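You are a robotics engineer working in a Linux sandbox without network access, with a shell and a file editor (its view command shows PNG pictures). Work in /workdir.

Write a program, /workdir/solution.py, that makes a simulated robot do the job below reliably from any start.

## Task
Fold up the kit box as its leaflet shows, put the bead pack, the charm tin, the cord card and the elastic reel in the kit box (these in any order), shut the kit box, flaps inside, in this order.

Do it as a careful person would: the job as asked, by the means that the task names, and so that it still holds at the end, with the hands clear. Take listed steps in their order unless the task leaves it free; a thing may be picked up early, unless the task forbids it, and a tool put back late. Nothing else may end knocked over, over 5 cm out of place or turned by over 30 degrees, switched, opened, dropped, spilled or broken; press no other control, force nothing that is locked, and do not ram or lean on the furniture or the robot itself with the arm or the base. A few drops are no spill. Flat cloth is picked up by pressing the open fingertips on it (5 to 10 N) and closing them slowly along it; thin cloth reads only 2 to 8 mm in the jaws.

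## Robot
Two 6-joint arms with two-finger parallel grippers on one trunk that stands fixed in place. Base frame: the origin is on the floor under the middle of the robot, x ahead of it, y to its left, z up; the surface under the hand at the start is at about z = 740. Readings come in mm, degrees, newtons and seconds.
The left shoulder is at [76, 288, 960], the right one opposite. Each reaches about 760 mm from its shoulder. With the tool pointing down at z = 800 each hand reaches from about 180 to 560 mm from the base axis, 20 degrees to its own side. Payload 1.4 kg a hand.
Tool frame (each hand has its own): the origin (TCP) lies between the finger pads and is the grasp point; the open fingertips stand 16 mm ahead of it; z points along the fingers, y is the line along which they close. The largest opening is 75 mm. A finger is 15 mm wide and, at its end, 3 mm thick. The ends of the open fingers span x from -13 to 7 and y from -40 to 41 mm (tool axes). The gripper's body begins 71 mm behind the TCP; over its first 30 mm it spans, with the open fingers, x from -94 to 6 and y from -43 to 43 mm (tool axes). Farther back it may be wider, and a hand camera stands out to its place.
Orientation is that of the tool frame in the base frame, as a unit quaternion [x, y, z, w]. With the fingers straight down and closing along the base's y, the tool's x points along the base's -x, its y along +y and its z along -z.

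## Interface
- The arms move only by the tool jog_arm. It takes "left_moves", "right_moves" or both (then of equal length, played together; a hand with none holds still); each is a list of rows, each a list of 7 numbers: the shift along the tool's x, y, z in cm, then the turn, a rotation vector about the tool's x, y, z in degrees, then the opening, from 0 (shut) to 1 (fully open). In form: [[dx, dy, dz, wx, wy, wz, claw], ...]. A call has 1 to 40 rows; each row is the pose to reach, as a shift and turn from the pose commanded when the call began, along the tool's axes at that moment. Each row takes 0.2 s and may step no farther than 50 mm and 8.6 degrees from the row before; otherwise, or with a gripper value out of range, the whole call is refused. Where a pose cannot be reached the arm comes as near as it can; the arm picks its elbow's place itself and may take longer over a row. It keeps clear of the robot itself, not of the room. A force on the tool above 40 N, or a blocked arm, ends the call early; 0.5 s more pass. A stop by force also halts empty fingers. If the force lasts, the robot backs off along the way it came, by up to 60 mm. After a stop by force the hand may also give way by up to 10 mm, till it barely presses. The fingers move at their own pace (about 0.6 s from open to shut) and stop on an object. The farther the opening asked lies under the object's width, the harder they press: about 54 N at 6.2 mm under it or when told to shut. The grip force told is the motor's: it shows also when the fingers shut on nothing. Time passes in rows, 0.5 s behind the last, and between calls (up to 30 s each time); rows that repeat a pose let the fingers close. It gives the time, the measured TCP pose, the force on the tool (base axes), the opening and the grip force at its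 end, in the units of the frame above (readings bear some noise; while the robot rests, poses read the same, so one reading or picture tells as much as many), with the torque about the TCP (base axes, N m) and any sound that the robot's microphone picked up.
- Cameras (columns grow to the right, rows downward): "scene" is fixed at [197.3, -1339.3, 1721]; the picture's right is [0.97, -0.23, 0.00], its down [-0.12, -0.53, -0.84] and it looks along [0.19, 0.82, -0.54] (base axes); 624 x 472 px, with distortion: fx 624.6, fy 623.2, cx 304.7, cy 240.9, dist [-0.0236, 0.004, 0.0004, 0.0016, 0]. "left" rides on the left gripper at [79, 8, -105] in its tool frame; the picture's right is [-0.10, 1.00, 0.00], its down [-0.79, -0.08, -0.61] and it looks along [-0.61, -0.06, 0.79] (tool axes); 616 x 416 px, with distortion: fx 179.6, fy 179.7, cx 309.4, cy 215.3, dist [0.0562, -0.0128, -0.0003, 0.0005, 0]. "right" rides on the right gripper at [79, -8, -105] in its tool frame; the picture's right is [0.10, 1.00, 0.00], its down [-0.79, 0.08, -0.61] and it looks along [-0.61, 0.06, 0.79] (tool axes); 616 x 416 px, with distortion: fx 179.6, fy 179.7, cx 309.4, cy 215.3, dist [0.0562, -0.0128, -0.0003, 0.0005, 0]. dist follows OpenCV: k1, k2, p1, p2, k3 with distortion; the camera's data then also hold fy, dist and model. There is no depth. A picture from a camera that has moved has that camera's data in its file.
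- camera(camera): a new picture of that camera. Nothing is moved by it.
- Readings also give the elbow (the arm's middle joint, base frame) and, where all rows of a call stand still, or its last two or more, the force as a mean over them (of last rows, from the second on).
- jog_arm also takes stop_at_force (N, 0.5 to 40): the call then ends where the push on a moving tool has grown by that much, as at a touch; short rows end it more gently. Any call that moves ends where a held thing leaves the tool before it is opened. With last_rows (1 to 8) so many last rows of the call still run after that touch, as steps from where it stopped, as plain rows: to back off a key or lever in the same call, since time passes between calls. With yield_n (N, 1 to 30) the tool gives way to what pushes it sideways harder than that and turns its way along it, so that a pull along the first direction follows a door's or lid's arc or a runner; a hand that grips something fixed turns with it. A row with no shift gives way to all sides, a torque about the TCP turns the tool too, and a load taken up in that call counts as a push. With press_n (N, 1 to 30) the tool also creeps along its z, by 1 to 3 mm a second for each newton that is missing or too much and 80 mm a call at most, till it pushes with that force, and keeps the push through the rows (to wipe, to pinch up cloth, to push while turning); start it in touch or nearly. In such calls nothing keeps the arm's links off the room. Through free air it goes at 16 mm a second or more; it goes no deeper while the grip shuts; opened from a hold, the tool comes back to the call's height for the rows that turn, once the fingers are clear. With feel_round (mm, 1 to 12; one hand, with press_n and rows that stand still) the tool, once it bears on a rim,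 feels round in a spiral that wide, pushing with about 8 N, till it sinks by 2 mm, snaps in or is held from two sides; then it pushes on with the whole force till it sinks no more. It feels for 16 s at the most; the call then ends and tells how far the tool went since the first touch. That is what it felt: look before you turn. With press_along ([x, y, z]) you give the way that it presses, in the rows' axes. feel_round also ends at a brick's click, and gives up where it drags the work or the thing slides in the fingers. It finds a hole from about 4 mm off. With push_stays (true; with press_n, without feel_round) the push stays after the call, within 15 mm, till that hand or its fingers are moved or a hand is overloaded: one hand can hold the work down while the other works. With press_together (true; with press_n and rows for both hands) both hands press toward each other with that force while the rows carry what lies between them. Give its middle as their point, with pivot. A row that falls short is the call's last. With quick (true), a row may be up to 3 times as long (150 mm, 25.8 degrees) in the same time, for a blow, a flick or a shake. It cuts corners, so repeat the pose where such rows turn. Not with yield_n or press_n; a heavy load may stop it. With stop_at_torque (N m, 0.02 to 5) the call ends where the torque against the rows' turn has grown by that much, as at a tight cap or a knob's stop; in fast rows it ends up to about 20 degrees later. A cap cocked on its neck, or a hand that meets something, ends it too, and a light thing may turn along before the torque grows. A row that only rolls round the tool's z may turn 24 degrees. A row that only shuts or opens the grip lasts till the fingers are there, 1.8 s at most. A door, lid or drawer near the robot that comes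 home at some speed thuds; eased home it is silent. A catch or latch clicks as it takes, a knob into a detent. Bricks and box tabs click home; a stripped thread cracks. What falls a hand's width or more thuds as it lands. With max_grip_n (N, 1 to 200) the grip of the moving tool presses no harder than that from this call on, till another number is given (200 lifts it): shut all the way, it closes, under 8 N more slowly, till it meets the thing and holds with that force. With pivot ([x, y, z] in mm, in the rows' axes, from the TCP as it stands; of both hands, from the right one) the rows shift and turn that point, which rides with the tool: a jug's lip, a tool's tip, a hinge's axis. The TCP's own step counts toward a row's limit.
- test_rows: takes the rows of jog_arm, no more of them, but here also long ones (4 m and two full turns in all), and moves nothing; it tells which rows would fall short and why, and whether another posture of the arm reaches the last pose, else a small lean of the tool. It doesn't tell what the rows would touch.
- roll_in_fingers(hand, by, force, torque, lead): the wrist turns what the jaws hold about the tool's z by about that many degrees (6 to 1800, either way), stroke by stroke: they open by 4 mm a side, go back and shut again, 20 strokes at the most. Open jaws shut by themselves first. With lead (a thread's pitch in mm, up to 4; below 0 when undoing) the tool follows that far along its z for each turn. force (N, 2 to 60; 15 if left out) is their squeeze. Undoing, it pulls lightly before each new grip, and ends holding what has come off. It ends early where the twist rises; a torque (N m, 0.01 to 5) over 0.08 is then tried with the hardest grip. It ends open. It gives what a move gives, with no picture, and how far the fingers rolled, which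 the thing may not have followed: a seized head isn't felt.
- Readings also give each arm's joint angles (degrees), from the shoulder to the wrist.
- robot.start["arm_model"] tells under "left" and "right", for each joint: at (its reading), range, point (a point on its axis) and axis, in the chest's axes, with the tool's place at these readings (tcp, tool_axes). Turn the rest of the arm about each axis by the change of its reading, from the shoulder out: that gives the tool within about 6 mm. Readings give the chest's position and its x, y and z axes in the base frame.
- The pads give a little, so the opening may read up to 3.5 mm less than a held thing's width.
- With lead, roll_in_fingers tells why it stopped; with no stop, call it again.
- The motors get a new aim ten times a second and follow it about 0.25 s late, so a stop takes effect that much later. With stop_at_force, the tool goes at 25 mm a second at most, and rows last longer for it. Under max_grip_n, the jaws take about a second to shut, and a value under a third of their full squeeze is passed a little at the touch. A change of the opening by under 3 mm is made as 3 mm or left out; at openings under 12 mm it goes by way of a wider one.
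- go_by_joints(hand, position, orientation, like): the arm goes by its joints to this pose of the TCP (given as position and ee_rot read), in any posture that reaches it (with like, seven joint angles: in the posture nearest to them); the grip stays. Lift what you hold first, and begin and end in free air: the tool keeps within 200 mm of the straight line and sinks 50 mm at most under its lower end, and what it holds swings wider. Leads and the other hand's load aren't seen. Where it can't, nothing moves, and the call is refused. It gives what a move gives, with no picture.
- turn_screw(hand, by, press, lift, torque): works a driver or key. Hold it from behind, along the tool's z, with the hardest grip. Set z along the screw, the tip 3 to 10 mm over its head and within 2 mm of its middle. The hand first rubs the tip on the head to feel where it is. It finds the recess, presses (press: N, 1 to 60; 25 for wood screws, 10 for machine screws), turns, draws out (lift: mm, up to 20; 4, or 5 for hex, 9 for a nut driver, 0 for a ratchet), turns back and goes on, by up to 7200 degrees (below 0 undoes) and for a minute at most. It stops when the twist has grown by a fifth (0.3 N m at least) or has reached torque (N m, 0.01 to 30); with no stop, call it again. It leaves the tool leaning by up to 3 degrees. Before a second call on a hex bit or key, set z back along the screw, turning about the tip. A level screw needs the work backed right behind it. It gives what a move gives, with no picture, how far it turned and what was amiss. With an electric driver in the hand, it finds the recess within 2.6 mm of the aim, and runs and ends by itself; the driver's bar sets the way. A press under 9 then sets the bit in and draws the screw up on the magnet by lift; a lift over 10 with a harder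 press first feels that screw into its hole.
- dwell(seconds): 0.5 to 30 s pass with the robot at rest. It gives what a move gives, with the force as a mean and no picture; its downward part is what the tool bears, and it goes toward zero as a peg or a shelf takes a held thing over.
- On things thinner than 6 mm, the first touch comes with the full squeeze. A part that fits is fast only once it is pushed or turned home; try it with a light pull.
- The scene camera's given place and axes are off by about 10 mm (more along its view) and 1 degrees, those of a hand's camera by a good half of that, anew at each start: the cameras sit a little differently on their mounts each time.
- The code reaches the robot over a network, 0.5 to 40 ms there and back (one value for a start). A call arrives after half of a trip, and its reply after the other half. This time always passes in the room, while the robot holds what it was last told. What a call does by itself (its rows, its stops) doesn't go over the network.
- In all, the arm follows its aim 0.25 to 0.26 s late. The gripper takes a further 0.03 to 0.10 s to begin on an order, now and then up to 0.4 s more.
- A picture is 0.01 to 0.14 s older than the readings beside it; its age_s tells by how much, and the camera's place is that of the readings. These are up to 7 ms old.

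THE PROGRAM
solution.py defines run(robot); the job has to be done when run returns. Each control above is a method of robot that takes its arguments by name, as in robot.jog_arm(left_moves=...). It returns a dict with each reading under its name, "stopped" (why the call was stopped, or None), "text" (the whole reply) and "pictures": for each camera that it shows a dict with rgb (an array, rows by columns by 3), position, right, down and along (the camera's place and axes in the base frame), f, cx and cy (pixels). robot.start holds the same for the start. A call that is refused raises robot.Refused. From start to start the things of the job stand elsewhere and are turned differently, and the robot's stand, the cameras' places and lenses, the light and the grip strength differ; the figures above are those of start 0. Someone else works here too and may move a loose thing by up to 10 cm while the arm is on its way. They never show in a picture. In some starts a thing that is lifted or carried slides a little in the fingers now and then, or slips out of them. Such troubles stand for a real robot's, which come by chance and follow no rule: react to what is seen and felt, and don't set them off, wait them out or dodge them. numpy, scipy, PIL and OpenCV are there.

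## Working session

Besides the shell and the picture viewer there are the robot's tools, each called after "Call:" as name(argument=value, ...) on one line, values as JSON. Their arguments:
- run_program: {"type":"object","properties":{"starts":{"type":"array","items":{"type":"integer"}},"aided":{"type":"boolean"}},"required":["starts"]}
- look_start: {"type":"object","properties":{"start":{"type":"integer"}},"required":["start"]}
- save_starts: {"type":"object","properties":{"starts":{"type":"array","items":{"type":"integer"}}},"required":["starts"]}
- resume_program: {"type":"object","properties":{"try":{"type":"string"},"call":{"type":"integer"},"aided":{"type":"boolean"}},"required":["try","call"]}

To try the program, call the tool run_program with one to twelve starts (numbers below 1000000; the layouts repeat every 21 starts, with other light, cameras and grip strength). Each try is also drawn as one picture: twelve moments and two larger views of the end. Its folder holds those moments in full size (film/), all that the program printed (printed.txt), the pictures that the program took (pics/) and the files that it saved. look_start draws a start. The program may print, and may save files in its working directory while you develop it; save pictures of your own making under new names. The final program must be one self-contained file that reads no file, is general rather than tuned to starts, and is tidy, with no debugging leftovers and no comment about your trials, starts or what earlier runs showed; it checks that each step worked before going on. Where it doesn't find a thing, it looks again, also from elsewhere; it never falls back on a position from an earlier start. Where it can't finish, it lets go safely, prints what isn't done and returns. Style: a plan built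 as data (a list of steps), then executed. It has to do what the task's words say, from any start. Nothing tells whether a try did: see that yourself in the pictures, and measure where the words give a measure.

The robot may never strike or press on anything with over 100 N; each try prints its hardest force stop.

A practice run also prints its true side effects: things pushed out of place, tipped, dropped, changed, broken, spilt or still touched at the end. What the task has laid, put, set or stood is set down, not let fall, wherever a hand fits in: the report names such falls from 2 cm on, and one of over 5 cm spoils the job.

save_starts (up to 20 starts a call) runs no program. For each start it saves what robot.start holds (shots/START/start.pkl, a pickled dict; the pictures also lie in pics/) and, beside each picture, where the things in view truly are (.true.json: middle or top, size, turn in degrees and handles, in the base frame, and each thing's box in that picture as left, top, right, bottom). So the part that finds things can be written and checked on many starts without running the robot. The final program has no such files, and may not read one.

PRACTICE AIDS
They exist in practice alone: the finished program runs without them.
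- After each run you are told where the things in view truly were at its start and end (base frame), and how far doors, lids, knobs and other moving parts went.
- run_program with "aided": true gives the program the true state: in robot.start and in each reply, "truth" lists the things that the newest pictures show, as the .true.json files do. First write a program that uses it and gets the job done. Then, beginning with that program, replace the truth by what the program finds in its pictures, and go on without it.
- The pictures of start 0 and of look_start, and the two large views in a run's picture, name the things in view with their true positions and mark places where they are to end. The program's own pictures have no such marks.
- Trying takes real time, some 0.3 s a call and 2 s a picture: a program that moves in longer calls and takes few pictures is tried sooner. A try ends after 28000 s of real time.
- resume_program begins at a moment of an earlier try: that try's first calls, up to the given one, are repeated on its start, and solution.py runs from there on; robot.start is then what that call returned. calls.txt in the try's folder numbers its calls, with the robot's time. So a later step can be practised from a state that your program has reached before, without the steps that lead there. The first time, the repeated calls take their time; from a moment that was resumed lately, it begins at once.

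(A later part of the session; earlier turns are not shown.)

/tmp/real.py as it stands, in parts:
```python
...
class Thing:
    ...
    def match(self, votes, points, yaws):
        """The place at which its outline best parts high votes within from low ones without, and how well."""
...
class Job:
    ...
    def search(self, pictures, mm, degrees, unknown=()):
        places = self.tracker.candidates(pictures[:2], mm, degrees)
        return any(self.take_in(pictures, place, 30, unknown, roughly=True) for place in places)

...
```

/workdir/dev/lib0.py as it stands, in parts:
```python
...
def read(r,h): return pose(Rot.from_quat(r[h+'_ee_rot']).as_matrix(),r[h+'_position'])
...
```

```bash
cd /workdir && sed -n 292,370p src/i_steps.py; cat src/d_motion.py
```

```text
        return arms.heard.count("click") > 1

    def perform(self, job, worker, holder):
        arms, angles, grip = job.arms, job.tracker.angles, holder.stroke()
        wall, curl = angles["front wall"], angles["wall top"] + angles["inner wall"]

        def keep_up():
            """The box goes with the hand that pinches it."""
            held = arms.frame @ arms.pose(holder.hand) @ inverse(grip)
            yaw = bearing(*held[:2, 0])
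            corner = apply(held, tip_of(grip)) - turn(Z, yaw) @ tip_of(grip)
            job.tracker.expect_place((*corner[:2], yaw))
            arms.frame = on_table(job.tracker.place)

        if not self.locked(arms):
            job.approach({holder.hand: grip, worker.hand: worker.stroke(-8)}, gap={holder.hand: 48})
            job.pinch(holder)
            if wall + curl < 45:
                self.get_under(arms, worker, holder)
            arms.go({holder.hand: grip}, {holder.hand: -12 * Z})
            keep_up()
            if wall + curl < 45:
                self.roll(job, worker, 12, keep_up)
            elif curl < 75:
                self.roll(job, worker, self.get_behind(arms, worker, wall, curl + 10), keep_up, curl + 10)
            elif wall + curl < 240:
                self.roll(job, worker, self.take_up(job, worker, wall, curl), keep_up)
            else:
                arms.go({worker.hand: [self.upright(worker, -54, z) for z in (80, 30)]}, gap={worker.hand: 42}, mm=15)
            self.draw_in(arms, worker)
            if not self.locked(arms):
                self.press_home(job, worker)
            job.ease(*HANDS)
            arms.go({holder.hand: arms.aim(holder.hand)}, gap={holder.hand: 24}, hold=2)
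        if not self.locked(arms):
            raise Failed("the tabs did not click")
        job.tracker.expect_angles({**self.result, **{f"{h} {n}": 90 for h in HANDS for n in ("side", "front ear")}})
        ears = [step for step in PLAN if isinstance(step, FoldBackEar)]     # the pinch on the side may have opened one
        angles = job.review({ear.name: np.arange(52, 101, 6) for ear in ears})
        return [ear for ear in ears if angles[ear.name] < 78]


class RaiseLid(Step):
    """Lift the lid by its flap, so that it stays far enough off the table for a hand to get behind it."""
    title, result, SLOPE = "raise the lid", {"back wall": 37, "lid": 3}, 88
    ranges = {"back wall": np.arange(0, 57, 4), "lid": np.arange(-4, 33, 4)}

    def find_teams(self):
        workers = parts("left", on_flap, [(0,), (45,), (self.SLOPE,)], (0, -35, 35), (25, 36, 10), (1,), gap=34)
        upright = np.vstack([self.card(), self.card(also={"back wall": 80, "lid": 15})])
        spots = parts("right", pressing, [()], [(35, 8), (0, 0), (0, 18)], (270, 235), (32, 20), (6, 15, 32), (-1,),
                      push=-9 * Z)
        return pairs(workers, clear_of(upright, spots))

    def perform(self, job, worker, holder):
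        arms, hand = job.arms, worker.hand
        stroke = partial(worker.stroke, flap=job.tracker.angles["flap"])
        begin = job.tracker.angles["back wall"] + job.tracker.angles["lid"]

        def contact(slope):
            return tip_of(stroke(slope)), unit(tip_of(stroke(slope + 2)) - tip_of(stroke(slope - 2)))

        job.approach({hand: stroke(begin, out=45), holder.hand: holder.stroke()}, gap={hand: 34})
        job.hold(holder, 10)
        arms.go({hand: stroke(begin, out=45)})
        arms.go({hand: stroke(begin)}, mm=12)
        job.grip(hand, stroke(begin), "flap")
        job.follow(hand, stroke, contact, lambda slope: 2.0, begin, self.SLOPE, step=15)
        arms.wait(5)
        job.braced(hand, [stroke(slope) for slope in (75, 60, 45)], np.zeros(3), mm=20)
        arms.go({hand: stroke(45)}, gap={hand: 40}, hold=2)
        arms.go({hand: stroke(45, out=50)})
        job.tracker.expect_angles(self.result)
        angles = job.review(self.ranges)
        if angles["back wall"] < 22:
            raise Failed("the back wall does not stay up")


class Pack(Step):
# ---------------------------------------------------------------- moving the soft arms

FRICTION = np.array([0.22, 0.8, 0.55, 0.45, 0.5, 0.35])     # how far each joint trails its command
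STIFFNESS = np.array([80.0, 80.0, 80.0, 10.0, 10.0, 10.0])  # N m per radian
FLEX = np.array([0.14, 0.11, 0.11, 0.02, 0.03, 0.03])       # the links give so much more, unseen by the readings
MOST_LEAD = (105.0, 13.3)                                   # mm, degrees; farther off its command, an arm is blocked
JAW_STEP = 3.5                                              # the least by which the opening can be changed
USABLE = np.maximum(LIMITS + (1, -1), [[-180]] * 2 + [[FOREARM_BEND + 18]] + [[-180]] * 3).T
PARKS = grid((0, -20, -40, -60), [8], [101], [62], [90], [0])   # joint angles ever farther out of the other arm's way


def give(hand, q, push):
    """How far the motors give under the push of the tip, and how far that moves the tip and turns the tool."""
    R, origin, centres, axes = arm_chain(hand, q)
    levers = np.cross(axes, (origin + R @ APEX)[..., None, :] - centres)
    radians = (levers @ push[..., None])[..., 0] / 1000 / STIFFNESS
    moved, turned = ((radians[..., None] * rates).sum(-2) for rates in (levers, axes))
    return np.degrees(radians), moved, np.degrees(turned)


def strain(hand, q, push):
    """A push as a share of the most that the arm can exert."""
    return np.maximum(*(norm(lead) / most for lead, most in zip(give(hand, q, push)[1:], MOST_LEAD)))


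@dataclass
class Arm:
    sent: np.ndarray        # the pose that the robot was last told
    target: np.ndarray      # the joint readings that are wanted
    gap: float
    sliding: np.ndarray = field(default_factory=lambda: np.zeros(6))    # which way each joint last went
    push: np.ndarray = field(default_factory=lambda: np.zeros(3))       # the force that the tip exerts
    lead: np.ndarray = field(default_factory=lambda: np.zeros(6))       # how far the motors give under it
    most: float = np.inf    # the push that has proved bearable in this posture
    overloads: int = 0


class Arms:
    """Moves both tools to true poses, given in a working frame, and lets their tips push."""

    def __init__(self, robot, tracker):
        self.robot, self.tracker, self.reply = robot, tracker, robot.start
        self.frame, self.heard = np.eye(4), ""
        poses = {hand: read_tool(self.reply, hand) for hand in HANDS}
        self.arm = {hand: Arm(T, joints_for(hand, T), OPENING) for hand, T in poses.items()}

    def joints(self, hand):
        """The joint readings, less what the links give under the load."""
        arm, read = self.arm[hand], joints_for(hand, read_tool(self.reply, hand))
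        return read - FLEX * (arm.target + (1 + FLEX) * arm.lead - read)

    def gap(self, hand):
        return self.reply[f"{hand}_finger_gap"]

    def laden(self, hand):
        """Whether the fingers are told to shut and something thicker than card keeps them open."""
        return self.arm[hand].gap == 0 and self.gap(hand) > 20

    def pose(self, hand):
        return inverse(self.frame) @ self.tracker.tool(hand, self.joints(hand))

    def aim(self, hand):
        return inverse(self.frame) @ self.tracker.tool(hand, self.arm[hand].target)

    def tip(self, hand):
        return tip_of(self.pose(hand))

    def lag(self, hand):
        """The way from the tip to where it should be."""
        return tip_of(self.aim(hand)) - self.tip(hand)

    def push(self, hand):
        return self.frame[:3, :3].T @ self.arm[hand].push

    def compliance(self, hand):
        """How far the tip moves per newton along each axis."""
        axes = self.frame[:3, :3]
        return give(hand, self.arm[hand].target, axes.T)[1] @ axes

    def joints_near(self, hand, poses):
        """The joint readings for poses in the base frame; where a joint is at its end, the attitude gives way."""
        def miss(q, T):
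            got = self.tracker.tool(hand, q)
            return np.r_[tip_of(got) - tip_of(T), 0.4 * rotation_vector(T[:3, :3].T @ got[:3, :3])]

        exact = self.tracker.joints(hand, np.array(poses))
        route = np.clip(exact, *USABLE)
        for k in np.flatnonzero((route != exact).any(1)):
            fit = optimize.least_squares(miss, route[k], bounds=USABLE, args=(poses[k],), ftol=1e-3)
            if norm(fit.fun[:3]) > 6:
                raise Failed(f"the {hand} hand cannot reach")
            route[k] = fit.x
        return route

    def go(self, paths, push=None, gap=None, mm=30.0, degrees=6.0, hold=0, **options):
        """Take hands through poses together; hands that are not named keep their pose and push."""
        paths = {h: list(path) if isinstance(path, list) else [path] for h, path in paths.items()}
        count = max(map(len, paths.values()))
        paths = {h: [self.aim(h)] + path + path[-1:] * (count - len(path)) for h, path in paths.items()}
        rows = {h: [] for h in paths}
        for k in range(count):
            n = max(steps_between(path[k], path[k + 1], mm, degrees) for path in paths.values())
            for h, path in paths.items():
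                rows[h] += [self.frame @ blend(path[k], path[k + 1], (i + 1) / n) for i in range(n)]
        self.run({h: self.joints_near(h, poses) for h, poses in rows.items()}, push, gap, hold, **options)

    def run(self, routes, push=None, gap=None, hold=0, gradually=False, **options):
        """Follow rows of joint angles, leading each joint by its friction and by the load it is to bear."""
        commands = {}
        for hand, route in routes.items():
            arm, commands[hand] = self.arm[hand], []
            wanted = self.frame[:3, :3] @ (push or {}).get(hand, np.zeros(3))
            before, arm.gap = arm.gap, float(np.clip((gap or {}).get(hand, arm.gap), 0, OPENING))
            for i, q in enumerate(list(route) + [route[-1]] * hold):
                arm.push = wanted if i or len(route) + hold == 1 else (arm.push + wanted) / 2
                arm.push = arm.push / max(strain(hand, q, arm.push), norm(arm.push) / arm.most, 1.0)
                lead = give(hand, q, arm.push)[0]
                arm.sliding = np.clip(arm.sliding + 4 * (q - arm.target) + (lead - arm.lead), -1, 1)
                arm.target, arm.lead = q, lead
                command = q + arm.sliding * FRICTION + (1 + FLEX) * lead
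                command[2] = max(command[2], FOREARM_BEND + 4)
                to_go = gradually * max(1 - (i + 1) / len(route), 0) * (before - arm.gap)
                commands[hand].append((tool_at(hand, np.clip(command, *(LIMITS + (0.5, -0.5)).T)),
                                       arm.gap + JAW_STEP * int(to_go / JAW_STEP)))
        self.send([dict(zip(commands, row)) for row in zip(*commands.values())], options)

    def send(self, todo, options):
        """Jog through commanded poses and openings, in calls and steps of the size that the robot takes."""
        def jog(hand, T, gap):
            D = inverse(self.arm[hand].sent) @ T
            return [*map(float, D[:3, 3] / 10), *map(float, rotation_vector(D[:3, :3])), gap / OPENING]

        while todo:
            rows, last = [], {h: self.arm[h].sent for h in todo[0]}
            for row in todo:
                n = max(steps_between(last[h], T, 48, 8.4) for h, (T, _) in row.items())
                rows += [{h: (blend(last[h], T, (i + 1) / n), gap) for h, (T, gap) in row.items()} for i in range(n)]
                last = {h: T for h, (T, _) in row.items()}
            batch, todo = rows[:40], rows[40:]
            moves = {f"{hand}_moves": [jog(hand, *row[hand]) for row in batch] for hand in last}
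            try:
                self.reply = self.robot.jog_arm(**moves, **options)
            except self.robot.Refused as refusal:
                self.halt(refusal)
            text, stopped = self.reply["text"], self.reply["stopped"]
            self.heard += "".join(line for line in text.splitlines() if line.startswith("heard"))
            if stopped and "row" in stopped and ("left the tool" in stopped or self.overloaded(stopped)):
                done = int(stopped.split("row ")[1].split()[0])
                resting = {h: (arm.sent, arm.gap) for h, arm in self.arm.items()}
                todo = [{**resting, **row} for row in batch[min(done, len(batch) - 1):] + todo]
                if hand := self.overloaded(stopped):
                    todo = self.push_less(hand, todo)
                self.get_in_step()
            elif stopped or "out of reach" in text:
                self.halt(stopped or "a pose was out of reach")
            else:
                for hand, (T, _) in batch[-1].items():
                    self.arm[hand].sent = T

    def overloaded(self, stopped):
        """The hand, if any, that was stopped by its own push on the card and may go on more gently."""
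        return next((hand for hand, arm in self.arm.items() if f"({hand} hand)" in stopped and norm(arm.push) > 4
                     and arm.overloads < 2 and "left the tool" not in stopped and "other arm" not in stopped), None)

    def push_less(self, hand, rows):
        """Commanded rows with a fifth less of a hand's push."""
        arm = self.arm[hand]
        rows = [{**row, hand: (tool_at(hand, joints_for(hand, row[hand][0]) - 0.2 * arm.lead), row[hand][1])}
                for row in rows]
        arm.push, arm.lead = 0.8 * arm.push, 0.8 * arm.lead
        arm.most, arm.overloads = norm(arm.push), arm.overloads + 1
        return rows

    def halt(self, reason):
        self.get_in_step()
        self.arm = {hand: Arm(arm.sent, joints_for(hand, arm.sent), arm.gap if self.laden(hand) else self.gap(hand))
                    for hand, arm in self.arm.items()}
        raise Failed(reason)

    def get_in_step(self):
        """After a stop the robot's command is known only roughly; a move by the joints sets it anew."""
        for hand in HANDS:
            self.arm[hand].sent = read_tool(self.reply, hand)
            try:
                self.reply = self.robot.go_by_joints(
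                    hand=hand, position=list(self.reply[f"{hand}_position"]),
                    orientation=list(self.reply[f"{hand}_ee_rot"]), like=list(self.reply[f"{hand}_joint angles"]))
            except self.robot.Refused as refusal:
                print(f"the {hand} arm is out of step: {refusal}")

    def rise(self, *hands, height=110.0, gap=None):
        """Lift hands straight up from where they are till their tips are that high over the table."""
        paths = {}
        for hand in hands:
            T = self.pose(hand)
            lift = TABLE + height - apply(self.frame, tip_of(T))[2]
            if lift > 1:
                self.arm[hand].target = self.joints(hand)
                paths[hand] = shift(z=lift) @ T
        if paths:
            self.go(paths, gap=gap)

    def swing(self, stops):
        """Poses through stops in joint angles, along which no tip sinks under its way's ends."""
        rows = {h: [] for h in stops}
        for k in range(len(next(iter(stops.values()))) - 1):
            n = max(int((abs(q[k + 1] - q[k]) / [5, 5, 6, 7, 7, 8]).max()) + 1 for q in stops.values())
            for hand, q in stops.items():
                low = min(tip_of(self.tracker.tool(hand, end))[2] for end in q[k:k + 2])
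                for share in np.arange(1, n + 1) / n:
                    T = self.tracker.tool(hand, q[k] + share * (q[k + 1] - q[k]))
                    rows[hand].append(shift(z=max(0.0, low - tip_of(T)[2])) @ T)
        return rows

    def travel(self, goals, gap=None):
        """Swing raised hands to far poses (None parks one), round each other if need be."""
        ends = {h: self.joints_near(h, [self.frame @ T])[0] for h, T in goals.items() if T is not None}
        aside, ways = dict.fromkeys(HANDS, PARKS[0]), []
        for hand in goals.keys() - ends.keys():
            room = arms_apart(links(hand, PARKS), links(OTHER[hand], ends[OTHER[hand]]))
            ends[hand] = aside[hand] = PARKS[np.minimum(room, 90).argmax()]
        for detour in ((), *[(h,) for h in goals], tuple(goals)):
            stops = {}
            for hand, end in ends.items():
                now = self.arm[hand].target
                via = [np.r_[aside[hand][:5], q[5]] for q in (now, end)] if hand in detour else [now, now]
                stops[hand] = [now, *via[:2 * bool(detour)], end]
            poses = self.swing(stops)
            routes = {hand: self.joints_near(hand, poses[hand]) for hand in poses}
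            ways.append((self.clearance(routes), routes))
            if ways[-1][0] > 25:
                break
        for hand in goals:
            self.arm[hand].most, self.arm[hand].overloads = np.inf, 0
        self.run(max(ways, key=lambda way: way[0])[1], gap=gap, hold=1)

    def clearance(self, routes):
        """How near the arms come to each other along routes of joint angles."""
        left, right = np.broadcast_arrays(*(routes.get(hand, self.arm[hand].target) for hand in HANDS))
        hands = [hands_apart(self.tracker.tool("left", a), self.tracker.tool("right", b)) for a, b in zip(left, right)]
        return min(*hands, 10 + arms_apart(links("left", left), links("right", right)).min())

    def wait(self, seconds):
        self.reply = self.robot.dwell(seconds=seconds)

    def picture(self, hand):
        lens = self.robot.camera(camera=hand)["pictures"][hand]
        flex = joints_for(hand, read_tool(self.reply, hand)) - self.joints(hand)
        return Picture(hand, lens, joints_for(hand, read_camera(lens) @ inverse(self.tracker.mounts[hand])) - flex,
                       self.gap(hand))
```

```bash
cd /workdir && cat dev/w.sh; cat dev/wrap.py | sed -n 1,200p | cut -c1-220 | grep -n "scanned\|def \|pickle" | head -50
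```

```text
#!/bin/bash
# w.sh RUN START FROM TO [width]: log between two calls, holder left out
awk -v a=$3 -v b=$4 '/^[0-9]/{n=$1+0} n>b{exit} n>=a&&!/get_in_st/' $(printf "/workdir/runs/%03d_start%s/log.txt" $1 $2) | sed -E 's/ [LR]\([^)]*\)e\([^)]*\)F\([^)]*\)g2G[456].//; s/-0([,)])/0\1/g; s/ p[0-9]+\// /; s/ roll\/follow/ f/' | cut -c1-${5:-140} | head -70
4:import pickle, sys, time, traceback
13:def log(*a):
17:def vec(v):
22:    def __init__(s, robot):
27:    def see(s, r):
33:    def truebox(s):
37:    def __getattr__(s, name):
38:        def call(**k):
53:    def note(s, name, k, r):
98:def plain(job, spy, index):
100:    return pickle.dumps(dict(tracker=job.tracker.__dict__, table=job.table.__dict__, arms=arms, arm={h: a.__dict__ for h, a in job.arms.arm.items()},
106:def restored(spy, state):
107:    S = pickle.loads(state)
108:    def make(cls, d):
118:def after(cls, name, then):
120:    def spied(self, *a, **k):
130:def run(robot):
133:    def snap(job, step):
135:        pickle.dump(states, open("state.pkl", "wb"))
136:        pickle.dump(LEADS, open("leads.pkl", "wb"))
138:    def looked(job, ok, pictures, *a, **k):
147:    def measured(job, angles, *scans):
150:    def scanned(job, r, ranges, **k):
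151:        log("   scanned", " ".join(f"{SHORT[n]}={r[n]:.0f}({spy.ang.get(SHORT[n], -99):.0f})" for n in ranges))
153:    after(Job, "measure", scanned)
157:    def ready(job, team, steps):
161:    def spotted(job, place, name, *a, **k):
169:    def spied_attempt(job, steps):
176:    def init(job, robot):
187:    def failed(e, *a):
```

```bash
cd /workdir && cat > dev/wings.py <<'E'
import glob,re,sys
for f in sorted(glob.glob('runs/*/log.txt')):
    r=int(f[5:8])
    if r<78: continue
    L=open(f).read().splitlines(); step=None; out={}
    for i,l in enumerate(L):
        m=re.match(r'== (\d+) ',l)
        if m: step=int(m[1])
        if step in(0,1,7,8,9):
            if 'stroke/wait' in l:
                j=i-1; seg=[]
                while 'grip' not in L[j]: seg.append(L[j]); j-=1
                es=[re.search(r'e\(([^)]*)\)F[^)]*\)g(\d+)',s) for s in seg[::-1] if re.search(r'e\(([^)]*)\)F',s)]
                out.setdefault(step,[]).append(' '.join(f"e({e[1]})g{e[2]}" for e in es)+(' STOP' if any('!!' in s for s in seg) else ''))
            if 'scanned' in l: out.setdefault(step,[]).append(l.split()[1])
    print(f[5:-8],' | '.join(f"{k}: "+' '.join(v) for k,v in out.items() if k in map(int,sys.argv[1:])))
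E
python3 dev/wings.py 8 9 | grep ":" | sed 's/-0\([,)]\)/0\1/g' | cut -c1-200
```

```text
079_start126 8: lw=27(26) e(-5,-1,0)g12 lw=99(96) | 9: rw=27(27) e(-3,2,2)g14 rw=99(98)
079_start128 8: lw=21(25) e(1,-2,4)g12 lw=99(99) | 9: rw=21(25) e(-2,-3,4)g14 rw=99(98)
079_start133 8: lw=30(28) e(-1,4,3)g14 lw=102(97) | 9: rw=24(27) e(-3,2,2)g14 rw=99(99)
079_start134 8: lw=3(0) lw=6(0) lw=3(0)
079_start135 8: lw=27(28) e(-4,-3,0)g12 lw=96(97) | 9: rw=24(25) e(-1,5,2)g12 rw=102(99)
079_start136 8: lw=12(6) lw=30(29) e(-1,3,5)g13 lw=96(97) | 9: rw=12(11) rw=30(32) e(0,2,4)g14 rw=99(97)
079_start137 8: lw=18(24) lw=42(43) e(1,-3,2)g13 lw=99(98) | 9: rw=24(26) e(1,-2,1)g13 rw=99(97)
079_start140 8: lw=21(24) e(-11,1,1)g13 lw=90(85) | 9: rw=27(26) e(-1,6,3)g12 rw=96(98)
079_start141 8: lw=24(25) e(-3,7,3)g11 lw=99(98) | 9: rw=12(11) rw=33(35) e(-1,2,3)g14 rw=96(96)
081_start148 8: lw=9(9) lw=27(31) e(-4,2,1)g14 lw=93(96) | 9: rw=24(27) e(-1,2,2)g13 rw=93(98)
081_start150 8: lw=18(17) lw=33(33) e(-3,-1,0)g12 lw=102(99) | 9: rw=24(28) e(-2,3,-1)g11 rw=102(100)
081_start151 8: lw=24(26) e(2,-2,5)g13 lw=99(99) | 9: rw=24(27) e(2,-1,5)g14 rw=96(95)
081_start152 8: lw=18(25) lw=42(45) e(-3,-1,4)g15 lw=96(97) | 9: rw=18(26) rw=45(46) e(-2,-5,3)g14 rw=102(99)
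081_start153 8: lw=21(26) e(-1,-2,4)g11 lw=102(99) | 9: rw=24(27) e(1,-1,3)g13 rw=102(97)
081_start159 8: lw=27(26) e(-4,-4,3)g13 lw=99(95) | 9: rw=27(26) e(3,-5,2)g14 rw=99(96)
081_start160 8: lw=21(23) e(-13,0,1)g12 lw=87(86) e(-3,0,1)g14 lw=96(96) | 9: rw=27(26) e(5,3,2)g13 rw=90(95) e(-1,2,1)g13 rw=96(99)
081_start163 8: lw=6(7) lw=27(29) e(-10,1,1)g13 lw=93(91) | 9: rw=18(23) rw=36(39) e(-1,1,-1)g14 rw=99(99)
081_start164 8: lw=12(11) lw=30(30) e(-3,3,3)g14 lw=99(96) | 9: rw=6(10) rw=33(34) e(-1,-2,3)g15 rw=99(98)
081_start165 8: lw=24(25) e(-8,1,0)g12 lw=96(93) | 9: rw=27(26) e(-1,2,1)g12 rw=99(98)
081_start166 8: lw=21(23) e(-11,-1,1)g12 lw=90(89) e(-3,-2,1)g13 lw=99(97) | 9: rw=27(25) e(0,3,1)g14 rw=96(97)
081_start167 8: lw=24(23) e(-11,2,-1)g12 lw=90(90) e(-3,2,-1)g14 lw=99(97) | 9: rw=30(28) e(-3,3,-1)g12 rw=99(99)
082_start168 8: lw=24(25) e(-8,-2,0)g12 lw=99(95) | 9: rw=27(26) e(-1,3,0)g12 rw=99(98)
082_start169 8: lw=24(27) e(-4,0,2)g11 lw=99(98) | 9: rw=24(28) e(-2,1,4)g14 rw=99(98)
082_start170 8: lw=21(25) e(-3,-2,5)g13 lw=96(95) | 9: rw=24(26) e(-2,3,2)g14 rw=99(98)
082_start175 8: lw=27(26) e(0,3,3)g12 lw=102(98) | 9: rw=27(27) e(-2,1,2)g13 rw=102(99)
082_start176 8: lw=24(25) e(0,-2,4)g13 lw=99(97) | 9: rw=27(27) e(3,-2,2)g13 rw=99(96)
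082_start177 8: lw=27(26) e(-6,3,0)g13 lw=93(95) | 9: rw=24(26) e(-2,3,2)g12 rw=96(99)
082_start178 8: lw=24(26) e(0,-5,4)g13 lw=105(97) | 9: rw=24(24) e(3,-2,4)g13 rw=99(96)
082_start179 8: lw=24(26) e(-2,6,0)g12 lw=102(98) | 9: rw=24(27) e(-1,2,1)g13 rw=99(98)
082_start182 8: lw=12(11) lw=33(29) e(-5,2,1)g15 lw=99(95) | 9: rw=24(27) e(-2,3,3)g14 rw=90(97) e(-5,2,3)g12 rw=102(100)
082_start183 8: lw=15(12) lw=39(39) e(-2,4,4)g15 lw=96(97) | 9: rw=12(10) rw=33(34) e(-2,3,3)g15 rw=96(97)
082_start184 8: lw=3(2) lw=9(11) lw=24(27) e(-17,0,0)g11 lw=84(82) e(-6,1,0)g14 lw=96(96) | 9: rw=21(24) e(8,-1,0)g14 rw=93(91)
082_start188 8: lw=9(11) lw=30(30) e(-12,3,0)g14 lw=90(90) e(-2,3,-1)g13 lw=96(98) | 9: rw=27(27) e(5,5,-1)g12 rw=96(94)
084_start190 8: lw=18(23) lw=36(38) e(-3,1,1)g15 lw=99(96) | 9: rw=24(28) e(-3,3,3)g13 rw=99(99)
084_start201 8: lw=18(24) lw=42(40) e(-1,-3,3)g15 lw=96(96) | 9: rw=9(7) rw=27(29) e(3,-5,2)g12 rw=99(96)
084_start202 8: lw=12(14) lw=30(26) e(-11,-1,-1)g12 lw=90(93) e(-5,-2,0)g14 lw=93(96) | 9: rw=24(25) e(7,4,1)g12 rw=96(92)
084_start203 8: lw=24(25) e(-12,2,1)g13 lw=93(89) | 9: rw=24(27) e(-3,4,2)g12 rw=99(99)
084_start204 8: lw=27(25) e(-3,5,3)g13 lw=96(98) | 9: rw=27(27) e(-2,3,3)g15 rw=96(98)
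084_start205 8: lw=6(1) lw=27(26) e(-11,7,1)g15 lw=93(92) | 9: rw=24(25) e(3,1,0)g12 rw=96(96)
084_start206 8: lw=12(11) lw=30(32) e(-3,5,2)g15 lw=99(96) | 9: rw=9(12) rw=39(41) e(1,-2,4)g14 rw=99(98)
084_start207 8: lw=27(27) e(-6,-1,1)g12 lw=99(95) | 9: rw=15(16) rw=42(43) e(-4,4,2)g14 rw=102(99)
084_start208 8: lw=3(4) lw=24(26) e(-14,2,2)g12 lw=81(82) e(-4,1,2)g12 lw=102(99) | 9: rw=24(28) e(-2,0,2)g14 rw=96(98)
084_start209 8: lw=27(25) e(-9,2,0)g14 lw=93(93) | 9: rw=27(27) e(0,2,-2)g12 rw=99(98)
084_start211 8: lw=24(25) e(2,4,4)g12 lw=96(99) | 9: rw=24(26) e(-2,0,3)g14 rw=99(98)
084_start219 8: lw=6(7) lw=27(28) e(-5,1,-1)g12 lw=99(98) | 9: rw=24(25) e(-4,3,2)g13 rw=96(99)
085_start190 8: lw=18(23) lw=33(36) e(-5,1,1)g15 lw=96(94) | 9: rw=24(27) e(-1,3,2)g14 rw=99(98)
086_start190 8: lw=21(24) e(-7,4,1)g12 lw=96(94) | 9: rw=24(26) e(-3,1,2)g11 rw=102(101)
087_start205 8: lw=24(23) e(-11,8,0)g13 lw=87(89) e(-3,4,0)g14 lw=99(98) | 9: rw=24(25) e(2,-2,0)g14 rw=96(95)
087_start300 8: lw=12(23) lw=33(34) e(-3,-2,6)g14 lw=102(96) | 9: rw=3(10) rw=15(32) rw=45(48) e(2,-3,4)g13 rw=102(99)
087_start301 8: lw=27(26) e(0,2,3)g12 lw=102(99) | 9: rw=27(28) e(-1,-1,3)g14 rw=102(99)
087_start302 8: lw=24(24) e(-1,-3,4)g13 lw=99(96) | 9: rw=27(27) e(1,-1,3)g12 rw=102(99)
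087_start303 8: lw=24(26) e(-6,2,0)g11 lw=99(97) | 9: rw=24(25) e(0,4,2)g12 rw=99(98)
087_start304 8: lw=21(25) e(-4,-4,5)g13 lw=93(95) | 9: rw=24(26) e(3,-4,5)g12 rw=99(97)
087_start305 8: lw=24(25) e(-4,-1,3)g14 lw=96(95) | 9: rw=21(27) e(4,-2,2)g13 rw=96(94)
087_start306 8: lw=24(25) e(-1,-2,2)g12 lw=102(98) | 9: rw=27(25) e(3,-4,1)g11 rw=99(97)
087_start307 8: lw=21(21) e(-27,4,6)g30 lw=39(36) e(-3,1,1)g14 lw=99(97) | 9: rw=27(27) e(1,5,2)g14 rw=96(96)
087_start308 8: lw=24(23) e(-10,2,1)g12 lw=93(92) | 9: rw=24(26) e(-3,3,3)g14 rw=96(98)
087_start309 8: lw=18(14) lw=39(40) e(-2,6,3)g13 lw=99(99) | 9: rw=3(0) rw=12(10) rw=30(31) e(-1,4,3)g12 rw=96(96)
087_start310 8: lw=9(8) lw=30(30) e(-1,6,-1)g12 lw=102(99) | 9: rw=15(24) rw=33(37) e(0,0,-2)g12 rw=99(99)
097_start315 8: lw=3(4) lw=24(25) e(-12,1,0)g11 lw=87(86) e(-2,1,0)g12 lw=102(99) | 9: rw=27(27) e(-3,0,1)g12 rw=99(100)
097_start316 8: lw=6(5) lw=24(26) e(-9,1,0)g12 lw=96(92) | 9: rw=21(27) e(-2,2,3)g14 rw=102(98)
097_start317 8: lw=21(26) e(-1,-2,3)g14 lw=96(95) | 9: rw=21(26) e(-2,0,3)g12 rw=99(98)
097_start318 8: lw=21(25) e(-6,6,0)g12 lw=99(94) | 9: rw=21(27) e(-2,2,-1)g11 rw=99(100)
097_start319 8: lw=27(26) e(-1,-2,2)g12 lw=99(99) | 9: rw=27(26) e(-1,-1,3)g12 rw=102(99)
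097_start320 8: lw=21(25) e(-3,1,6)g12 lw=102(97) | 9: rw=6(11) rw=33(33) e(1,-2,3)g14 rw=96(98)
097_start321 8: lw=18(24) lw=42(45) e(0,0,6)g12 lw=99(100) | 9: rw=21(25) e(2,0,4)g11 rw=99(97)
097_start322 8: lw=24(26) e(-1,4,2)g11 lw=102(98) | 9: rw=24(27) e(-1,0,2)g14 rw=99(98)
097_start323 8: lw=24(25) e(1,-1,5)g13 lw=99(99) | 9: rw=21(26) e(1,-2,5)g14 rw=96(98)
097_start324 8: lw=24(25) e(-4,3,0)g11 lw=102(98) | 9: rw=27(26) e(-1,5,2)g13 rw=99(98)
097_start325 8: lw=24(25) e(-3,-5,4)g13 lw=96(96) | 9: rw=24(26) e(-3,1,1)g12 rw=99(99)
097_start326 8: lw=12(9) lw=30(31) e(-1,7,0)g14 lw=99(96) | 9: rw=21(24) e(5,1,0)g14 rw=87(93) e(-4,0,1)g15 rw=99(99)
105_start329 8: lw=24(23) e(-6,0,1)g14 lw=96(93) | 9: rw=24(27) e(-2,3,3)g13 rw=99(98)
105_start339 8: lw=9(10) lw=33(31) e(-5,-2,0)g13 lw=99(97) | 9: rw=9(10) rw=30(33) e(-1,3,1)g13 rw=99(98)
105_start340 8: lw=24(25) e(-2,-4,3)g14 lw=96(97) | 9: rw=6(10) rw=30(33) e(0,-3,3)g12 rw=102(99)
105_start341 8: lw=21(24) e(-2,-1,5)g11 lw=102(97) | 9: rw=24(25) e(1,-1,4)g13 rw=96(97)
105_start342 8: lw=18(25) lw=42(44) e(0,-1,5)g15 lw=99(98) | 9: rw=27(26) e(-3,-1,4)g12 rw=102(100)
105_start343 8: lw=27(26) e(0,5,4)g14 lw=102(97) | 9: rw=24(26) e(-1,-1,4)g13 rw=99(98)
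105_start344 8: lw=3(1) lw=3(1) lw=3(1) lw=3(1) lw=21(23) e(-14,-3,19)g10 e(-14,-5,16)g11 e(-14,-5,16)g11 e(1,-5,2)g10 STOP lw=99(81) | 9: rw=6(9) rw=30(32) e(3,-1,4)g14 rw=96(96)
105_start345 8: lw=30(28) e(-3,2,0)g13 lw=99(98) | 9: rw=27(25) e(-1,2,2)g14 rw=99(97)
105_start346 8: lw=24(25) e(-2,-5,4)g11 lw=99(98) | 9: rw=30(26) e(2,-3,3)g12 rw=96(96)
105_start347 8: lw=24(24) e(-7,-3,1)g14 lw=90(91) e(1,-4,1)g13 lw=102(99) | 9: rw=30(26) e(2,-2,1)g13 rw=99(97)
105_start348 8: lw=21(25) e(-3,-3,3)g11 lw=96(98) | 9: rw=27(26) e(3,-4,2)g14 rw=96(95)
105_start349 8: lw=27(25) e(-7,3,1)g12 lw=96(96) | 9: rw=24(25) e(2,2,3)g13 rw=99(96)
```

```bash
cd /workdir && python3 dev/wings.py 0 1 7 | grep ":" | grep -v "^079\|^081" | sed 's/-0\([,)]\)/0\1/g; s/_start/:/' | cut -c1-250 | tail -50
```

```text
084:201 0: LS=15(17) LS=27(30) LS=42(43) e(-7,-1,5)g18 LS=81(84) | 1: RS=18(19) RS=36(30) e(6,-2,3)g18 RS=84(84) | 7: flap=18(18) flap=45(45) e(1,0,2)g42 flap=60(58)
084:202 0: LS=15(17) LS=24(25) LS=36(36) e(-6,3,4)g16 LS=81(82) | 1: RS=15(18) RS=27(28) RS=39(42) e(6,-2,5)g18 RS=78(84) | 7: flap=9(10) flap=33(32) e(-1,0,0)g41 flap=57(57)
084:203 0: LS=21(17) LS=30(29) e(-8,0,1)g15 LS=84(82) | 1: RS=18(18) RS=27(30) RS=36(38) e(4,-3,1)g16 RS=78(82) | 7: flap=24(24) e(-1,1,0)g39 flap=51(56) e(-1,-2,0)g41 flap=66(64)
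084:204 0: LS=18(18) LS=33(32) e(-4,1,5)g17 LS=87(85) | 1: RS=18(19) RS=30(33) e(4,-3,6)g16 RS=81(84) | 7: flap=9(11) flap=36(36) e(-4,-3,0)g41 flap=60(60)
084:205 0: LS=3(0) LS=3(0) LS=15(18) LS=27(30) LS=42(43) e(-5,-2,2)g18 LS=84(85) | 1: RS=6(0) RS=3(0) RS=3(0) RS=3(0) RS=12(17) RS=21(29) RS=42(37) e(6,-4,2)g18 RS=84(86) | 7: flap=15(10) flap=33(30) e(-4,3,-1)g40 flap=54(55)
084:206 0: LS=15(18) LS=27(28) LS=42(41) e(-7,1,4)g19 LS=84(83) | 1: RS=15(18) RS=36(31) e(6,-3,3)g18 RS=81(83) | 7: flap=12(13) flap=33(33) e(1,0,2)g40 flap=60(59)
084:207 0: LS=15(18) LS=30(29) e(-6,-2,3)g16 LS=75(77) | 1: RS=18(18) RS=33(32) e(4,-1,6)g15 RS=78(84) | 7: flap=21(25) e(-1,-1,0)g36 flap=57(59)
084:208 0: LS=15(18) LS=27(31) LS=39(42) e(-5,-1,5)g18 LS=81(83) | 1: RS=15(18) RS=27(31) RS=39(43) e(5,-2,2)g18 RS=78(83) | 7: flap=24(25) e(-3,2,0)g37 flap=57(57)
084:209 0: LS=21(18) LS=30(31) e(-4,5,1)g15 LS=84(82) | 1: RS=18(18) RS=27(28) RS=39(39) e(4,-3,1)g17 RS=84(84) | 7: flap=24(24) e(1,1,0)g40 flap=57(55)
084:211 0: LS=18(19) LS=30(32) e(-3,-4,4)g16 LS=81(83) | 1: RS=15(19) RS=27(32) RS=39(42) e(3,-4,7)g18 RS=81(84) | 7: flap=3(2) flap=24(28) e(6,5,1)g36 flap=57(55)
084:219 0: LS=15(18) LS=30(30) e(-9,-1,8)g15 LS=84(83) | 1: RS=15(18) RS=27(32) RS=42(46) e(4,-4,7)g18 RS=78(85) | 7: flap=21(24) e(-1,-2,0)g37 flap=60(59)
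085:190 7: flap=24(25) e(-1,-1,0)g38 flap=57(57)
086:190 7: flap=9(10) flap=33(34) e(-1,0,1)g42 flap=57(56)
087:205 0: LS=0(0) LS=3(0) LS=9(18) LS=27(31) LS=39(43) e(-5,-2,3)g17 LS=84(86) | 1: RS=9(6) RS=18(22) RS=42(36) e(7,-4,2)g18 RS=84(86) | 7: flap=9(10) flap=33(34) e(-6,2,-1)g39 flap=57(57)
087:300 0: LS=15(18) LS=27(29) LS=42(43) e(-7,3,7)g18 LS=81(86) | 1: RS=12(19) RS=39(32) e(6,-3,3)g17 RS=90(84) | 7: flap=21(24) e(1,1,3)g38 flap=60(59)
087:301 0: LS=15(17) LS=27(30) LS=42(44) e(-7,1,9)g18 LS=81(85) | 1: RS=15(18) RS=33(31) e(5,-1,5)g16 RS=81(82) | 7: flap=15(12) flap=42(42) e(2,3,5)g44 flap=60(59)
087:302 0: LS=15(18) LS=27(30) LS=42(42) e(-8,1,8)g18 LS=84(86) | 1: RS=15(18) RS=30(31) e(5,-3,7)g15 RS=84(83) | 7: flap=9(11) flap=33(36) e(-4,0,2)g42 flap=60(59)
087:303 0: LS=18(17) LS=30(30) e(-7,0,8)g15 LS=84(83) | 1: RS=15(18) RS=27(32) RS=39(44) e(5,-4,7)g17 RS=78(85) | 7: flap=21(24) e(-1,0,1)g39 flap=57(57)
087:304 0: LS=15(19) LS=30(32) e(-5,-4,8)g16 LS=81(80) | 1: RS=21(18) RS=30(31) e(5,-2,7)g16 RS=81(83) | 7: flap=21(21) e(-3,2,2)g36 flap=57(58)
087:305 0: LS=15(18) LS=30(31) e(-6,1,4)g16 LS=84(83) | 1: RS=15(18) RS=27(32) RS=36(44) e(4,-2,5)g18 RS=78(87) | 7: flap=21(24) e(-4,1,0)g38 flap=57(58)
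087:306 0: LS=12(18) LS=27(30) LS=42(42) e(-6,1,4)g18 LS=84(85) | 1: RS=15(19) RS=36(30) e(4,-1,3)g17 RS=81(85) | 7: flap=21(25) e(-2,2,1)g37 flap=57(58)
087:307 0: LS=15(17) LS=27(30) LS=39(42) e(-5,3,5)g18 LS=84(84) | 1: RS=18(18) RS=30(31) e(2,-2,5)g16 RS=78(84) | 7: flap=24(25) e(-4,1,1)g37 flap=57(56)
087:308 0: LS=21(18) LS=30(30) e(-9,0,0)g14 LS=84(82) | 1: RS=15(17) RS=24(26) RS=30(34) e(4,-2,0)g14 RS=78(81) | 7: flap=24(25) e(-1,2,1)g40 flap=54(56)
087:309 0: LS=18(18) LS=33(32) e(-6,2,5)g17 LS=84(83) | 1: RS=18(18) RS=30(32) e(7,-3,5)g15 RS=81(84) | 7: flap=18(21) flap=42(43) e(-1,-2,1)g40 flap=60(60)
087:310 0: LS=12(18) LS=21(29) LS=33(39) e(-7,-3,1)g16 LS=81(82) | 1: RS=3(0) RS=3(0) RS=3(0) RS=3(1) RS=12(18) RS=21(28) RS=42(38) e(6,-5,-1)g17 RS=81(83) | 7: flap=9(6) flap=30(29) e(-4,2,-1)g41 flap=57(56)
097:315 0: LS=15(18) LS=24(31) LS=36(41) e(-7,1,4)g17 LS=81(85) | 1: RS=18(18) RS=30(31) e(6,-4,10)g16 RS=78(82) | 7: flap=12(12) flap=30(33) e(0,-1,-1)g40 flap=60(58)
097:316 0: LS=15(19) LS=30(32) e(-6,-3,3)g15 LS=81(83) | 1: RS=6(3) RS=18(20) RS=30(32) e(2,-3,6)g16 RS=78(82) | 7: flap=9(10) flap=30(33) e(0,-2,0)g38 flap=57(60)
097:317 0: LS=15(18) LS=27(31) LS=45(45) e(-5,0,5)g20 LS=84(86) | 1: RS=18(19) RS=33(32) e(3,-5,7)g16 RS=84(82) | 7: flap=27(26) e(-1,-1,1)g40 flap=63(61)
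097:318 0: LS=18(18) LS=30(31) e(-3,2,4)g15 LS=81(82) | 1: RS=15(18) RS=30(31) e(4,-2,1)g16 RS=84(84) | 7: flap=18(24) flap=42(45) e(0,-1,-1)g41 flap=57(60)
097:319 0: LS=18(20) LS=30(32) e(-4,1,7)g17 LS=84(84) | 1: RS=18(19) RS=27(28) RS=36(37) e(4,-2,2)g16 RS=81(82) | 7: flap=24(27) e(-5,-2,1)g37 flap=60(60)
097:320 0: LS=15(18) LS=30(31) e(-6,-3,5)g15 LS=84(83) | 1: RS=15(18) RS=24(30) RS=42(38) e(5,-2,1)g18 RS=84(82) | 7: flap=9(17) flap=45(45) e(1,-1,2)g41 flap=63(62)
097:321 0: LS=15(17) LS=27(30) LS=42(43) e(-8,0,7)g18 LS=81(84) | 1: RS=15(20) RS=33(33) e(6,-3,2)g15 RS=81(85) | 7: flap=12(5) flap=30(30) e(1,-3,3)g40 flap=63(61)
097:322 0: LS=15(18) LS=27(30) LS=39(42) e(-5,1,8)g20 LS=84(87) | 1: RS=12(19) RS=27(30) RS=45(42) e(3,-2,7)g24 RS=84(87) | 7: flap=24(25) e(2,2,4)g39 flap=57(57)
097:323 0: LS=15(18) LS=30(31) e(-7,2,9)g16 LS=81(83) | 1: RS=18(18) RS=30(32) e(5,-5,6)g16 RS=78(82) | 7: flap=12(13) flap=42(42) e(-1,-1,3)g42 flap=60(60)
097:324 0: LS=18(18) LS=30(31) e(-5,-1,8)g17 LS=84(84) | 1: RS=18(18) RS=30(33) e(2,-1,7)g17 RS=78(85) | 7: flap=24(24) e(-3,4,1)g40 flap=57(54)
097:325 0: LS=18(18) LS=33(32) e(-3,-5,7)g17 LS=84(83) | 1: RS=18(18) RS=27(31) RS=39(42) e(3,-2,7)g20 RS=81(85) | 7: flap=12(9) flap=30(31) e(-2,-2,1)g39 flap=57(59)
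097:326 0: LS=15(17) LS=24(29) LS=36(40) e(-7,2,3)g16 LS=84(84) | 1: RS=18(18) RS=30(32) e(7,-1,5)g15 RS=84(83) | 7: flap=3(0) flap=3(0) flap=3(0) flap=24(25) e(-2,-3,0)g39 flap=60(59)
099:335 0: LS=15(18) LS=27(29) LS=39(40) e(-5,6,1)g18 LS=84(82) | 1: RS=12(18) RS=24(29) RS=45(38) e(6,-3,1)g19 RS=84(84)
105:329 0: LS=21(18) LS=33(31) e(-7,2,0)g16 LS=84(83) | 1: RS=18(18) RS=30(31) e(3,-2,1)g14 RS=78(82) | 7: flap=24(24) e(-2,3,1)g40 flap=54(53)
105:339 0: LS=18(17) LS=27(29) LS=39(40) e(-4,1,3)g18 LS=84(83) | 1: RS=15(18) RS=24(30) RS=48(41) e(5,-3,1)g20 RS=84(85) | 7: flap=18(24) flap=42(42) e(-2,-2,-1)g41 flap=60(60)
105:340 0: LS=15(18) LS=30(32) e(-6,0,6)g16 LS=81(83) | 1: RS=15(18) RS=27(29) RS=36(39) e(3,0,3)g17 RS=78(81) | 7: flap=12(12) flap=39(34) e(-3,0,1)g42 flap=57(57)
105:341 0: LS=15(18) LS=30(32) e(-6,-4,5)g16 LS=81(82) | 1: RS=12(18) RS=36(30) e(5,-4,2)g17 RS=81(84) | 7: flap=12(13) flap=45(43) e(-1,-1,2)g43 flap=63(62)
105:342 0: LS=15(19) LS=30(32) e(-4,0,7)g16 LS=84(86) | 1: RS=15(19) RS=33(33) e(1,-3,4)g22 RS=84(87) | 7: flap=21(24) e(1,4,4)g37 flap=60(58)
105:343 0: LS=15(18) LS=27(29) LS=42(42) e(-6,2,10)g21 LS=81(87) | 1: RS=12(19) RS=36(30) e(3,-2,8)g17 RS=81(86) | 7: flap=24(25) e(1,2,6)g38 flap=57(57)
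105:344 0: LS=15(17) LS=24(29) LS=36(38) e(-8,1,8)g18 LS=81(84) | 1: RS=18(18) RS=30(31) e(3,0,6)g16 RS=78(83) | 7: flap=21(15) e(-3,4,1)g38 flap=57(56)
105:345 0: LS=18(18) LS=33(32) e(-3,-1,7)g22 LS=84(86) | 1: RS=18(19) RS=27(32) RS=36(44) e(1,-2,7)g22 RS=78(86) | 7: flap=24(25) e(0,0,1)g38 flap=57(59)
105:346 0: LS=15(19) LS=30(30) e(-3,-4,7)g16 LS=84(82) | 1: RS=18(18) RS=30(32) e(6,-1,7)g15 RS=81(83) | 7: flap=9(10) flap=33(35) e(-3,-2,1)g41 flap=60(59)
105:347 0: LS=15(18) LS=36(31) e(-4,1,4)g20 LS=93(86) | 1: RS=15(19) RS=30(33) e(5,-2,6)g15 RS=78(84) | 7: flap=24(23) e(-2,0,-1)g38 flap=57(57)
105:348 0: LS=18(18) LS=30(31) e(-3,-1,5)g15 LS=84(84) | 1: RS=18(18) RS=36(30) e(4,-1,3)g18 RS=81(84) | 7: flap=24(26) e(-1,0,1)g40 flap=57(58)
105:349 0: LS=15(18) LS=30(31) e(-3,2,5)g16 LS=84(84) | 1: RS=18(18) RS=30(30) e(4,-1,5)g16 RS=78(84) | 7: flap=24(25) e(-2,3,1)g38 flap=54(54)
```

```bash
cd /workdir && cat dev/t_spots.py | cut -c1-220; echo ------; cat dev/t_close.py | cut -c1-220; echo -----; bash dev/w.sh 105 341 450 475 160 | head -40
```

```text
"replay all sightings of goods: t_spots.py [names]"
from ds import *
from multiprocessing import Pool
def collect():
    out=[]
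    for r in (73,79,81,82,83,84,85,86):
        for d in sorted(glob.glob(f'runs/{r:03d}_start*')):
            if not os.path.exists(d+'/state.pkl'): continue
            s=int(d.split('start')[1]);S=sorted(pickle.load(open(d+'/state.pkl','rb')));P=picmap(d);last=None;seen=set()
            for l in open(d+'/log.txt'):
                if l[0].isdigit(): last=l
                m=re.match(r'   spot (\w+ \w+) \S+ (?:s\S+ )?true ([-\d,]+)',l)
                if not m: continue
                n=int(last.split()[0]);who=last.split()[1]
                if n<=14: kind,calls='survey',[c for c in P if c<=14]
                elif 'travel' in who: kind,calls='far',[n+1,n+2]
                elif 'set_down' in who: kind,calls='box',[n+1]
                elif 'F(' in last: continue
                else: kind,calls='close',[n+1]
                if (m[1],n) in seen or any(c not in P for c in calls): continue
                seen.add((m[1],n))
                snap=max([c for c in S if c<=n] or S[:1]) if kind!='far' else min([c for c in S if c>=n] or S[-1:])
                out.append(dict(r=r,s=s,n=n,name=m[1],kind=kind,files=[P[c] for c in calls],snap=snap,true=np.array(m[2].split(','),float),gap=75 if kind!='box' else float(re.search(r'g(\d+)',last)[1])))
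    return out
def setup(c):
    j=state(c['r'],c['s'],c['snap']);return j,[picture(j.tracker,f,c['gap']) for f in c['files']]
score=[0];inner=M.Thing.match
def match(*a): r=inner(*a);score[0]=r;return r
M.Thing.match=match
def one(c):
    j,pics=setup(c);g=M.GOODS[c['name']]
    j.spot(c['name'],pics,None if c['kind'] in('survey','far') else c['true'],3.0*(c['kind']=='box'))
    return M.norm(score[0][0][:2]-c['true'][:2]),score[0][1]
if __name__=='__main__':
    C=collect();pickle.dump(C,open('dev/spots.pkl','wb'))
    for name in M.GOODS:
        if sys.argv[1:] and name.split()[0] not in sys.argv[1:]: continue
        I=[i for i,c in enumerate(C) if c['name']==name]
        with Pool(2) as P: R=P.map(one,[C[i] for i in I])
        for kind in('survey','far','close','box'):
            A=[(i,*r) for i,r in zip(I,R) if C[i]['kind']==kind]
            if A: print(name,kind,len(A),'err %.1f'%np.median([a[1] for a in A]),'score',np.percentile([100*a[2] for a in A],[5,25,50]),' '.join(f'{i}:{C[i]["s"]}/{e:.0f}mm/{s:.2f}' for i,e,s in A if e>16 or s<0.5))
------
import sys;sys.path.insert(0,'dev')
from ds import *
np.set_printoptions(precision=1)
names=sys.argv[1:] or list(M.GOODS)
sc=[];old=M.Thing.match
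def match(s,*a):
    r=old(s,*a);sc.append(r[1]);return r
M.Thing.match=match
for g in names:
    g=[n for n in M.GOODS if g in n][0];E=[]
    for r,s,n,name,f,T,c in pickle.load(open('dev/close.pkl','rb')):
        if name!=g: continue
        t=state(r,s,c).tracker;p=picture(t,f,75);q=M.find_good(t,[p],M.GOODS[g],T[:2]-130,T[:2]+130,6)
        u=M.unit(T[:2]-t.camera(p)[:2,3])
        E.append([np.nan,np.nan,sc[-1]] if q is None else [(q[:2]-T[:2])@u,u[0]*(q[1]-T[1])-u[1]*(q[0]-T[0]),sc[-1]])
        if q is None or M.norm(q[:2]-T[:2])>10: print('  ',r,s,n,f,E[-1])
    E=np.array(E);print(g,len(E),'away/aside mean',np.nanmean(E[:,:2],0),'sd',np.nanstd(E[:,:2],0),'lowest scores',np.sort(100*E[:,2])[:6])
-----
450 set_down/rise R(-40,-32,99)e(2,-2,-1)g66
== 12 put the cord card in the box @450 725s real 1396s
   team@450 [('r', [270, 21])] margin 10
451 take/rise R(-39,-32,100)e(1,0,0)g66
452 take/travel L(-48,124,197)e(1,-2,-3)g40 R(115,-219,101)e(0,-2,-3)g75
453 seen_from/go_to R(114,-220,89)e(-1,-4,-5)g75
   spot cord card None s0.08 true 434,-70,-48
   spot cord card None s0.28 true 434,-70,-48
   FAILED it is gone
455 let_go L(-48,123,196)e(0,-1,-1)g75 R(114,-221,87)e(0,-1,-2)g75
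456 let_go/rise R(113,-223,191)e(-1,-2,1)g75
   look@460 ok n2 fit63,89 place(378,165,-14) off(-1,1,0;-0.7)
461 view/travel L(-16,63,239)e(-2,-1,-2)g75 R(65,-328,243)e(2,1,1)g75
   spot charm tin 385,-123,0 s0.84 true 382,-121,-47
   spot elastic reel 494,-19,0 s0.79 true 493,-19,-47
   spot cord card None s0.41 true 437,-70,-47
464 view/travel L(83,47,191)e(0,0,-1)g75 R(110,-185,203)e(0,-1,1)g75
   spot charm tin 387,-119,0 s0.77 true 382,-121,-47
   spot elastic reel 494,-17,0 s0.91 true 493,-19,-47
   spot cord card None s0.38 true 437,-70,-47
467 view/travel L(10,40,202)e(-2,0,0)g75 R(118,-266,191)e(-1,-2,0)g75
   spot charm tin 387,-122,0 s0.86 true 382,-121,-47
   spot elastic reel 495,-18,0 s0.91 true 493,-19,-47
   spot cord card 440,-69,133 s0.53 true 437,-70,-47
   team@469 [('r', [270, 21])] margin 10
470 take/travel L(-49,127,197)e(0,1,-2)g75 R(114,-216,104)e(1,0,0)g75
471 seen_from/go_to R(112,-216,94)e(-1,0,-1)g75
   spot cord card None s0.11 true 437,-70,-47
   spot cord card None s0.16 true 437,-70,-47
   FAILED it is gone
473 let_go L(-49,128,197)e(-1,1,-1)g75 R(111,-217,91)e(-1,-1,-3)g75
474 let_go/rise R(111,-218,189)e(0,-1,-2)g75
```

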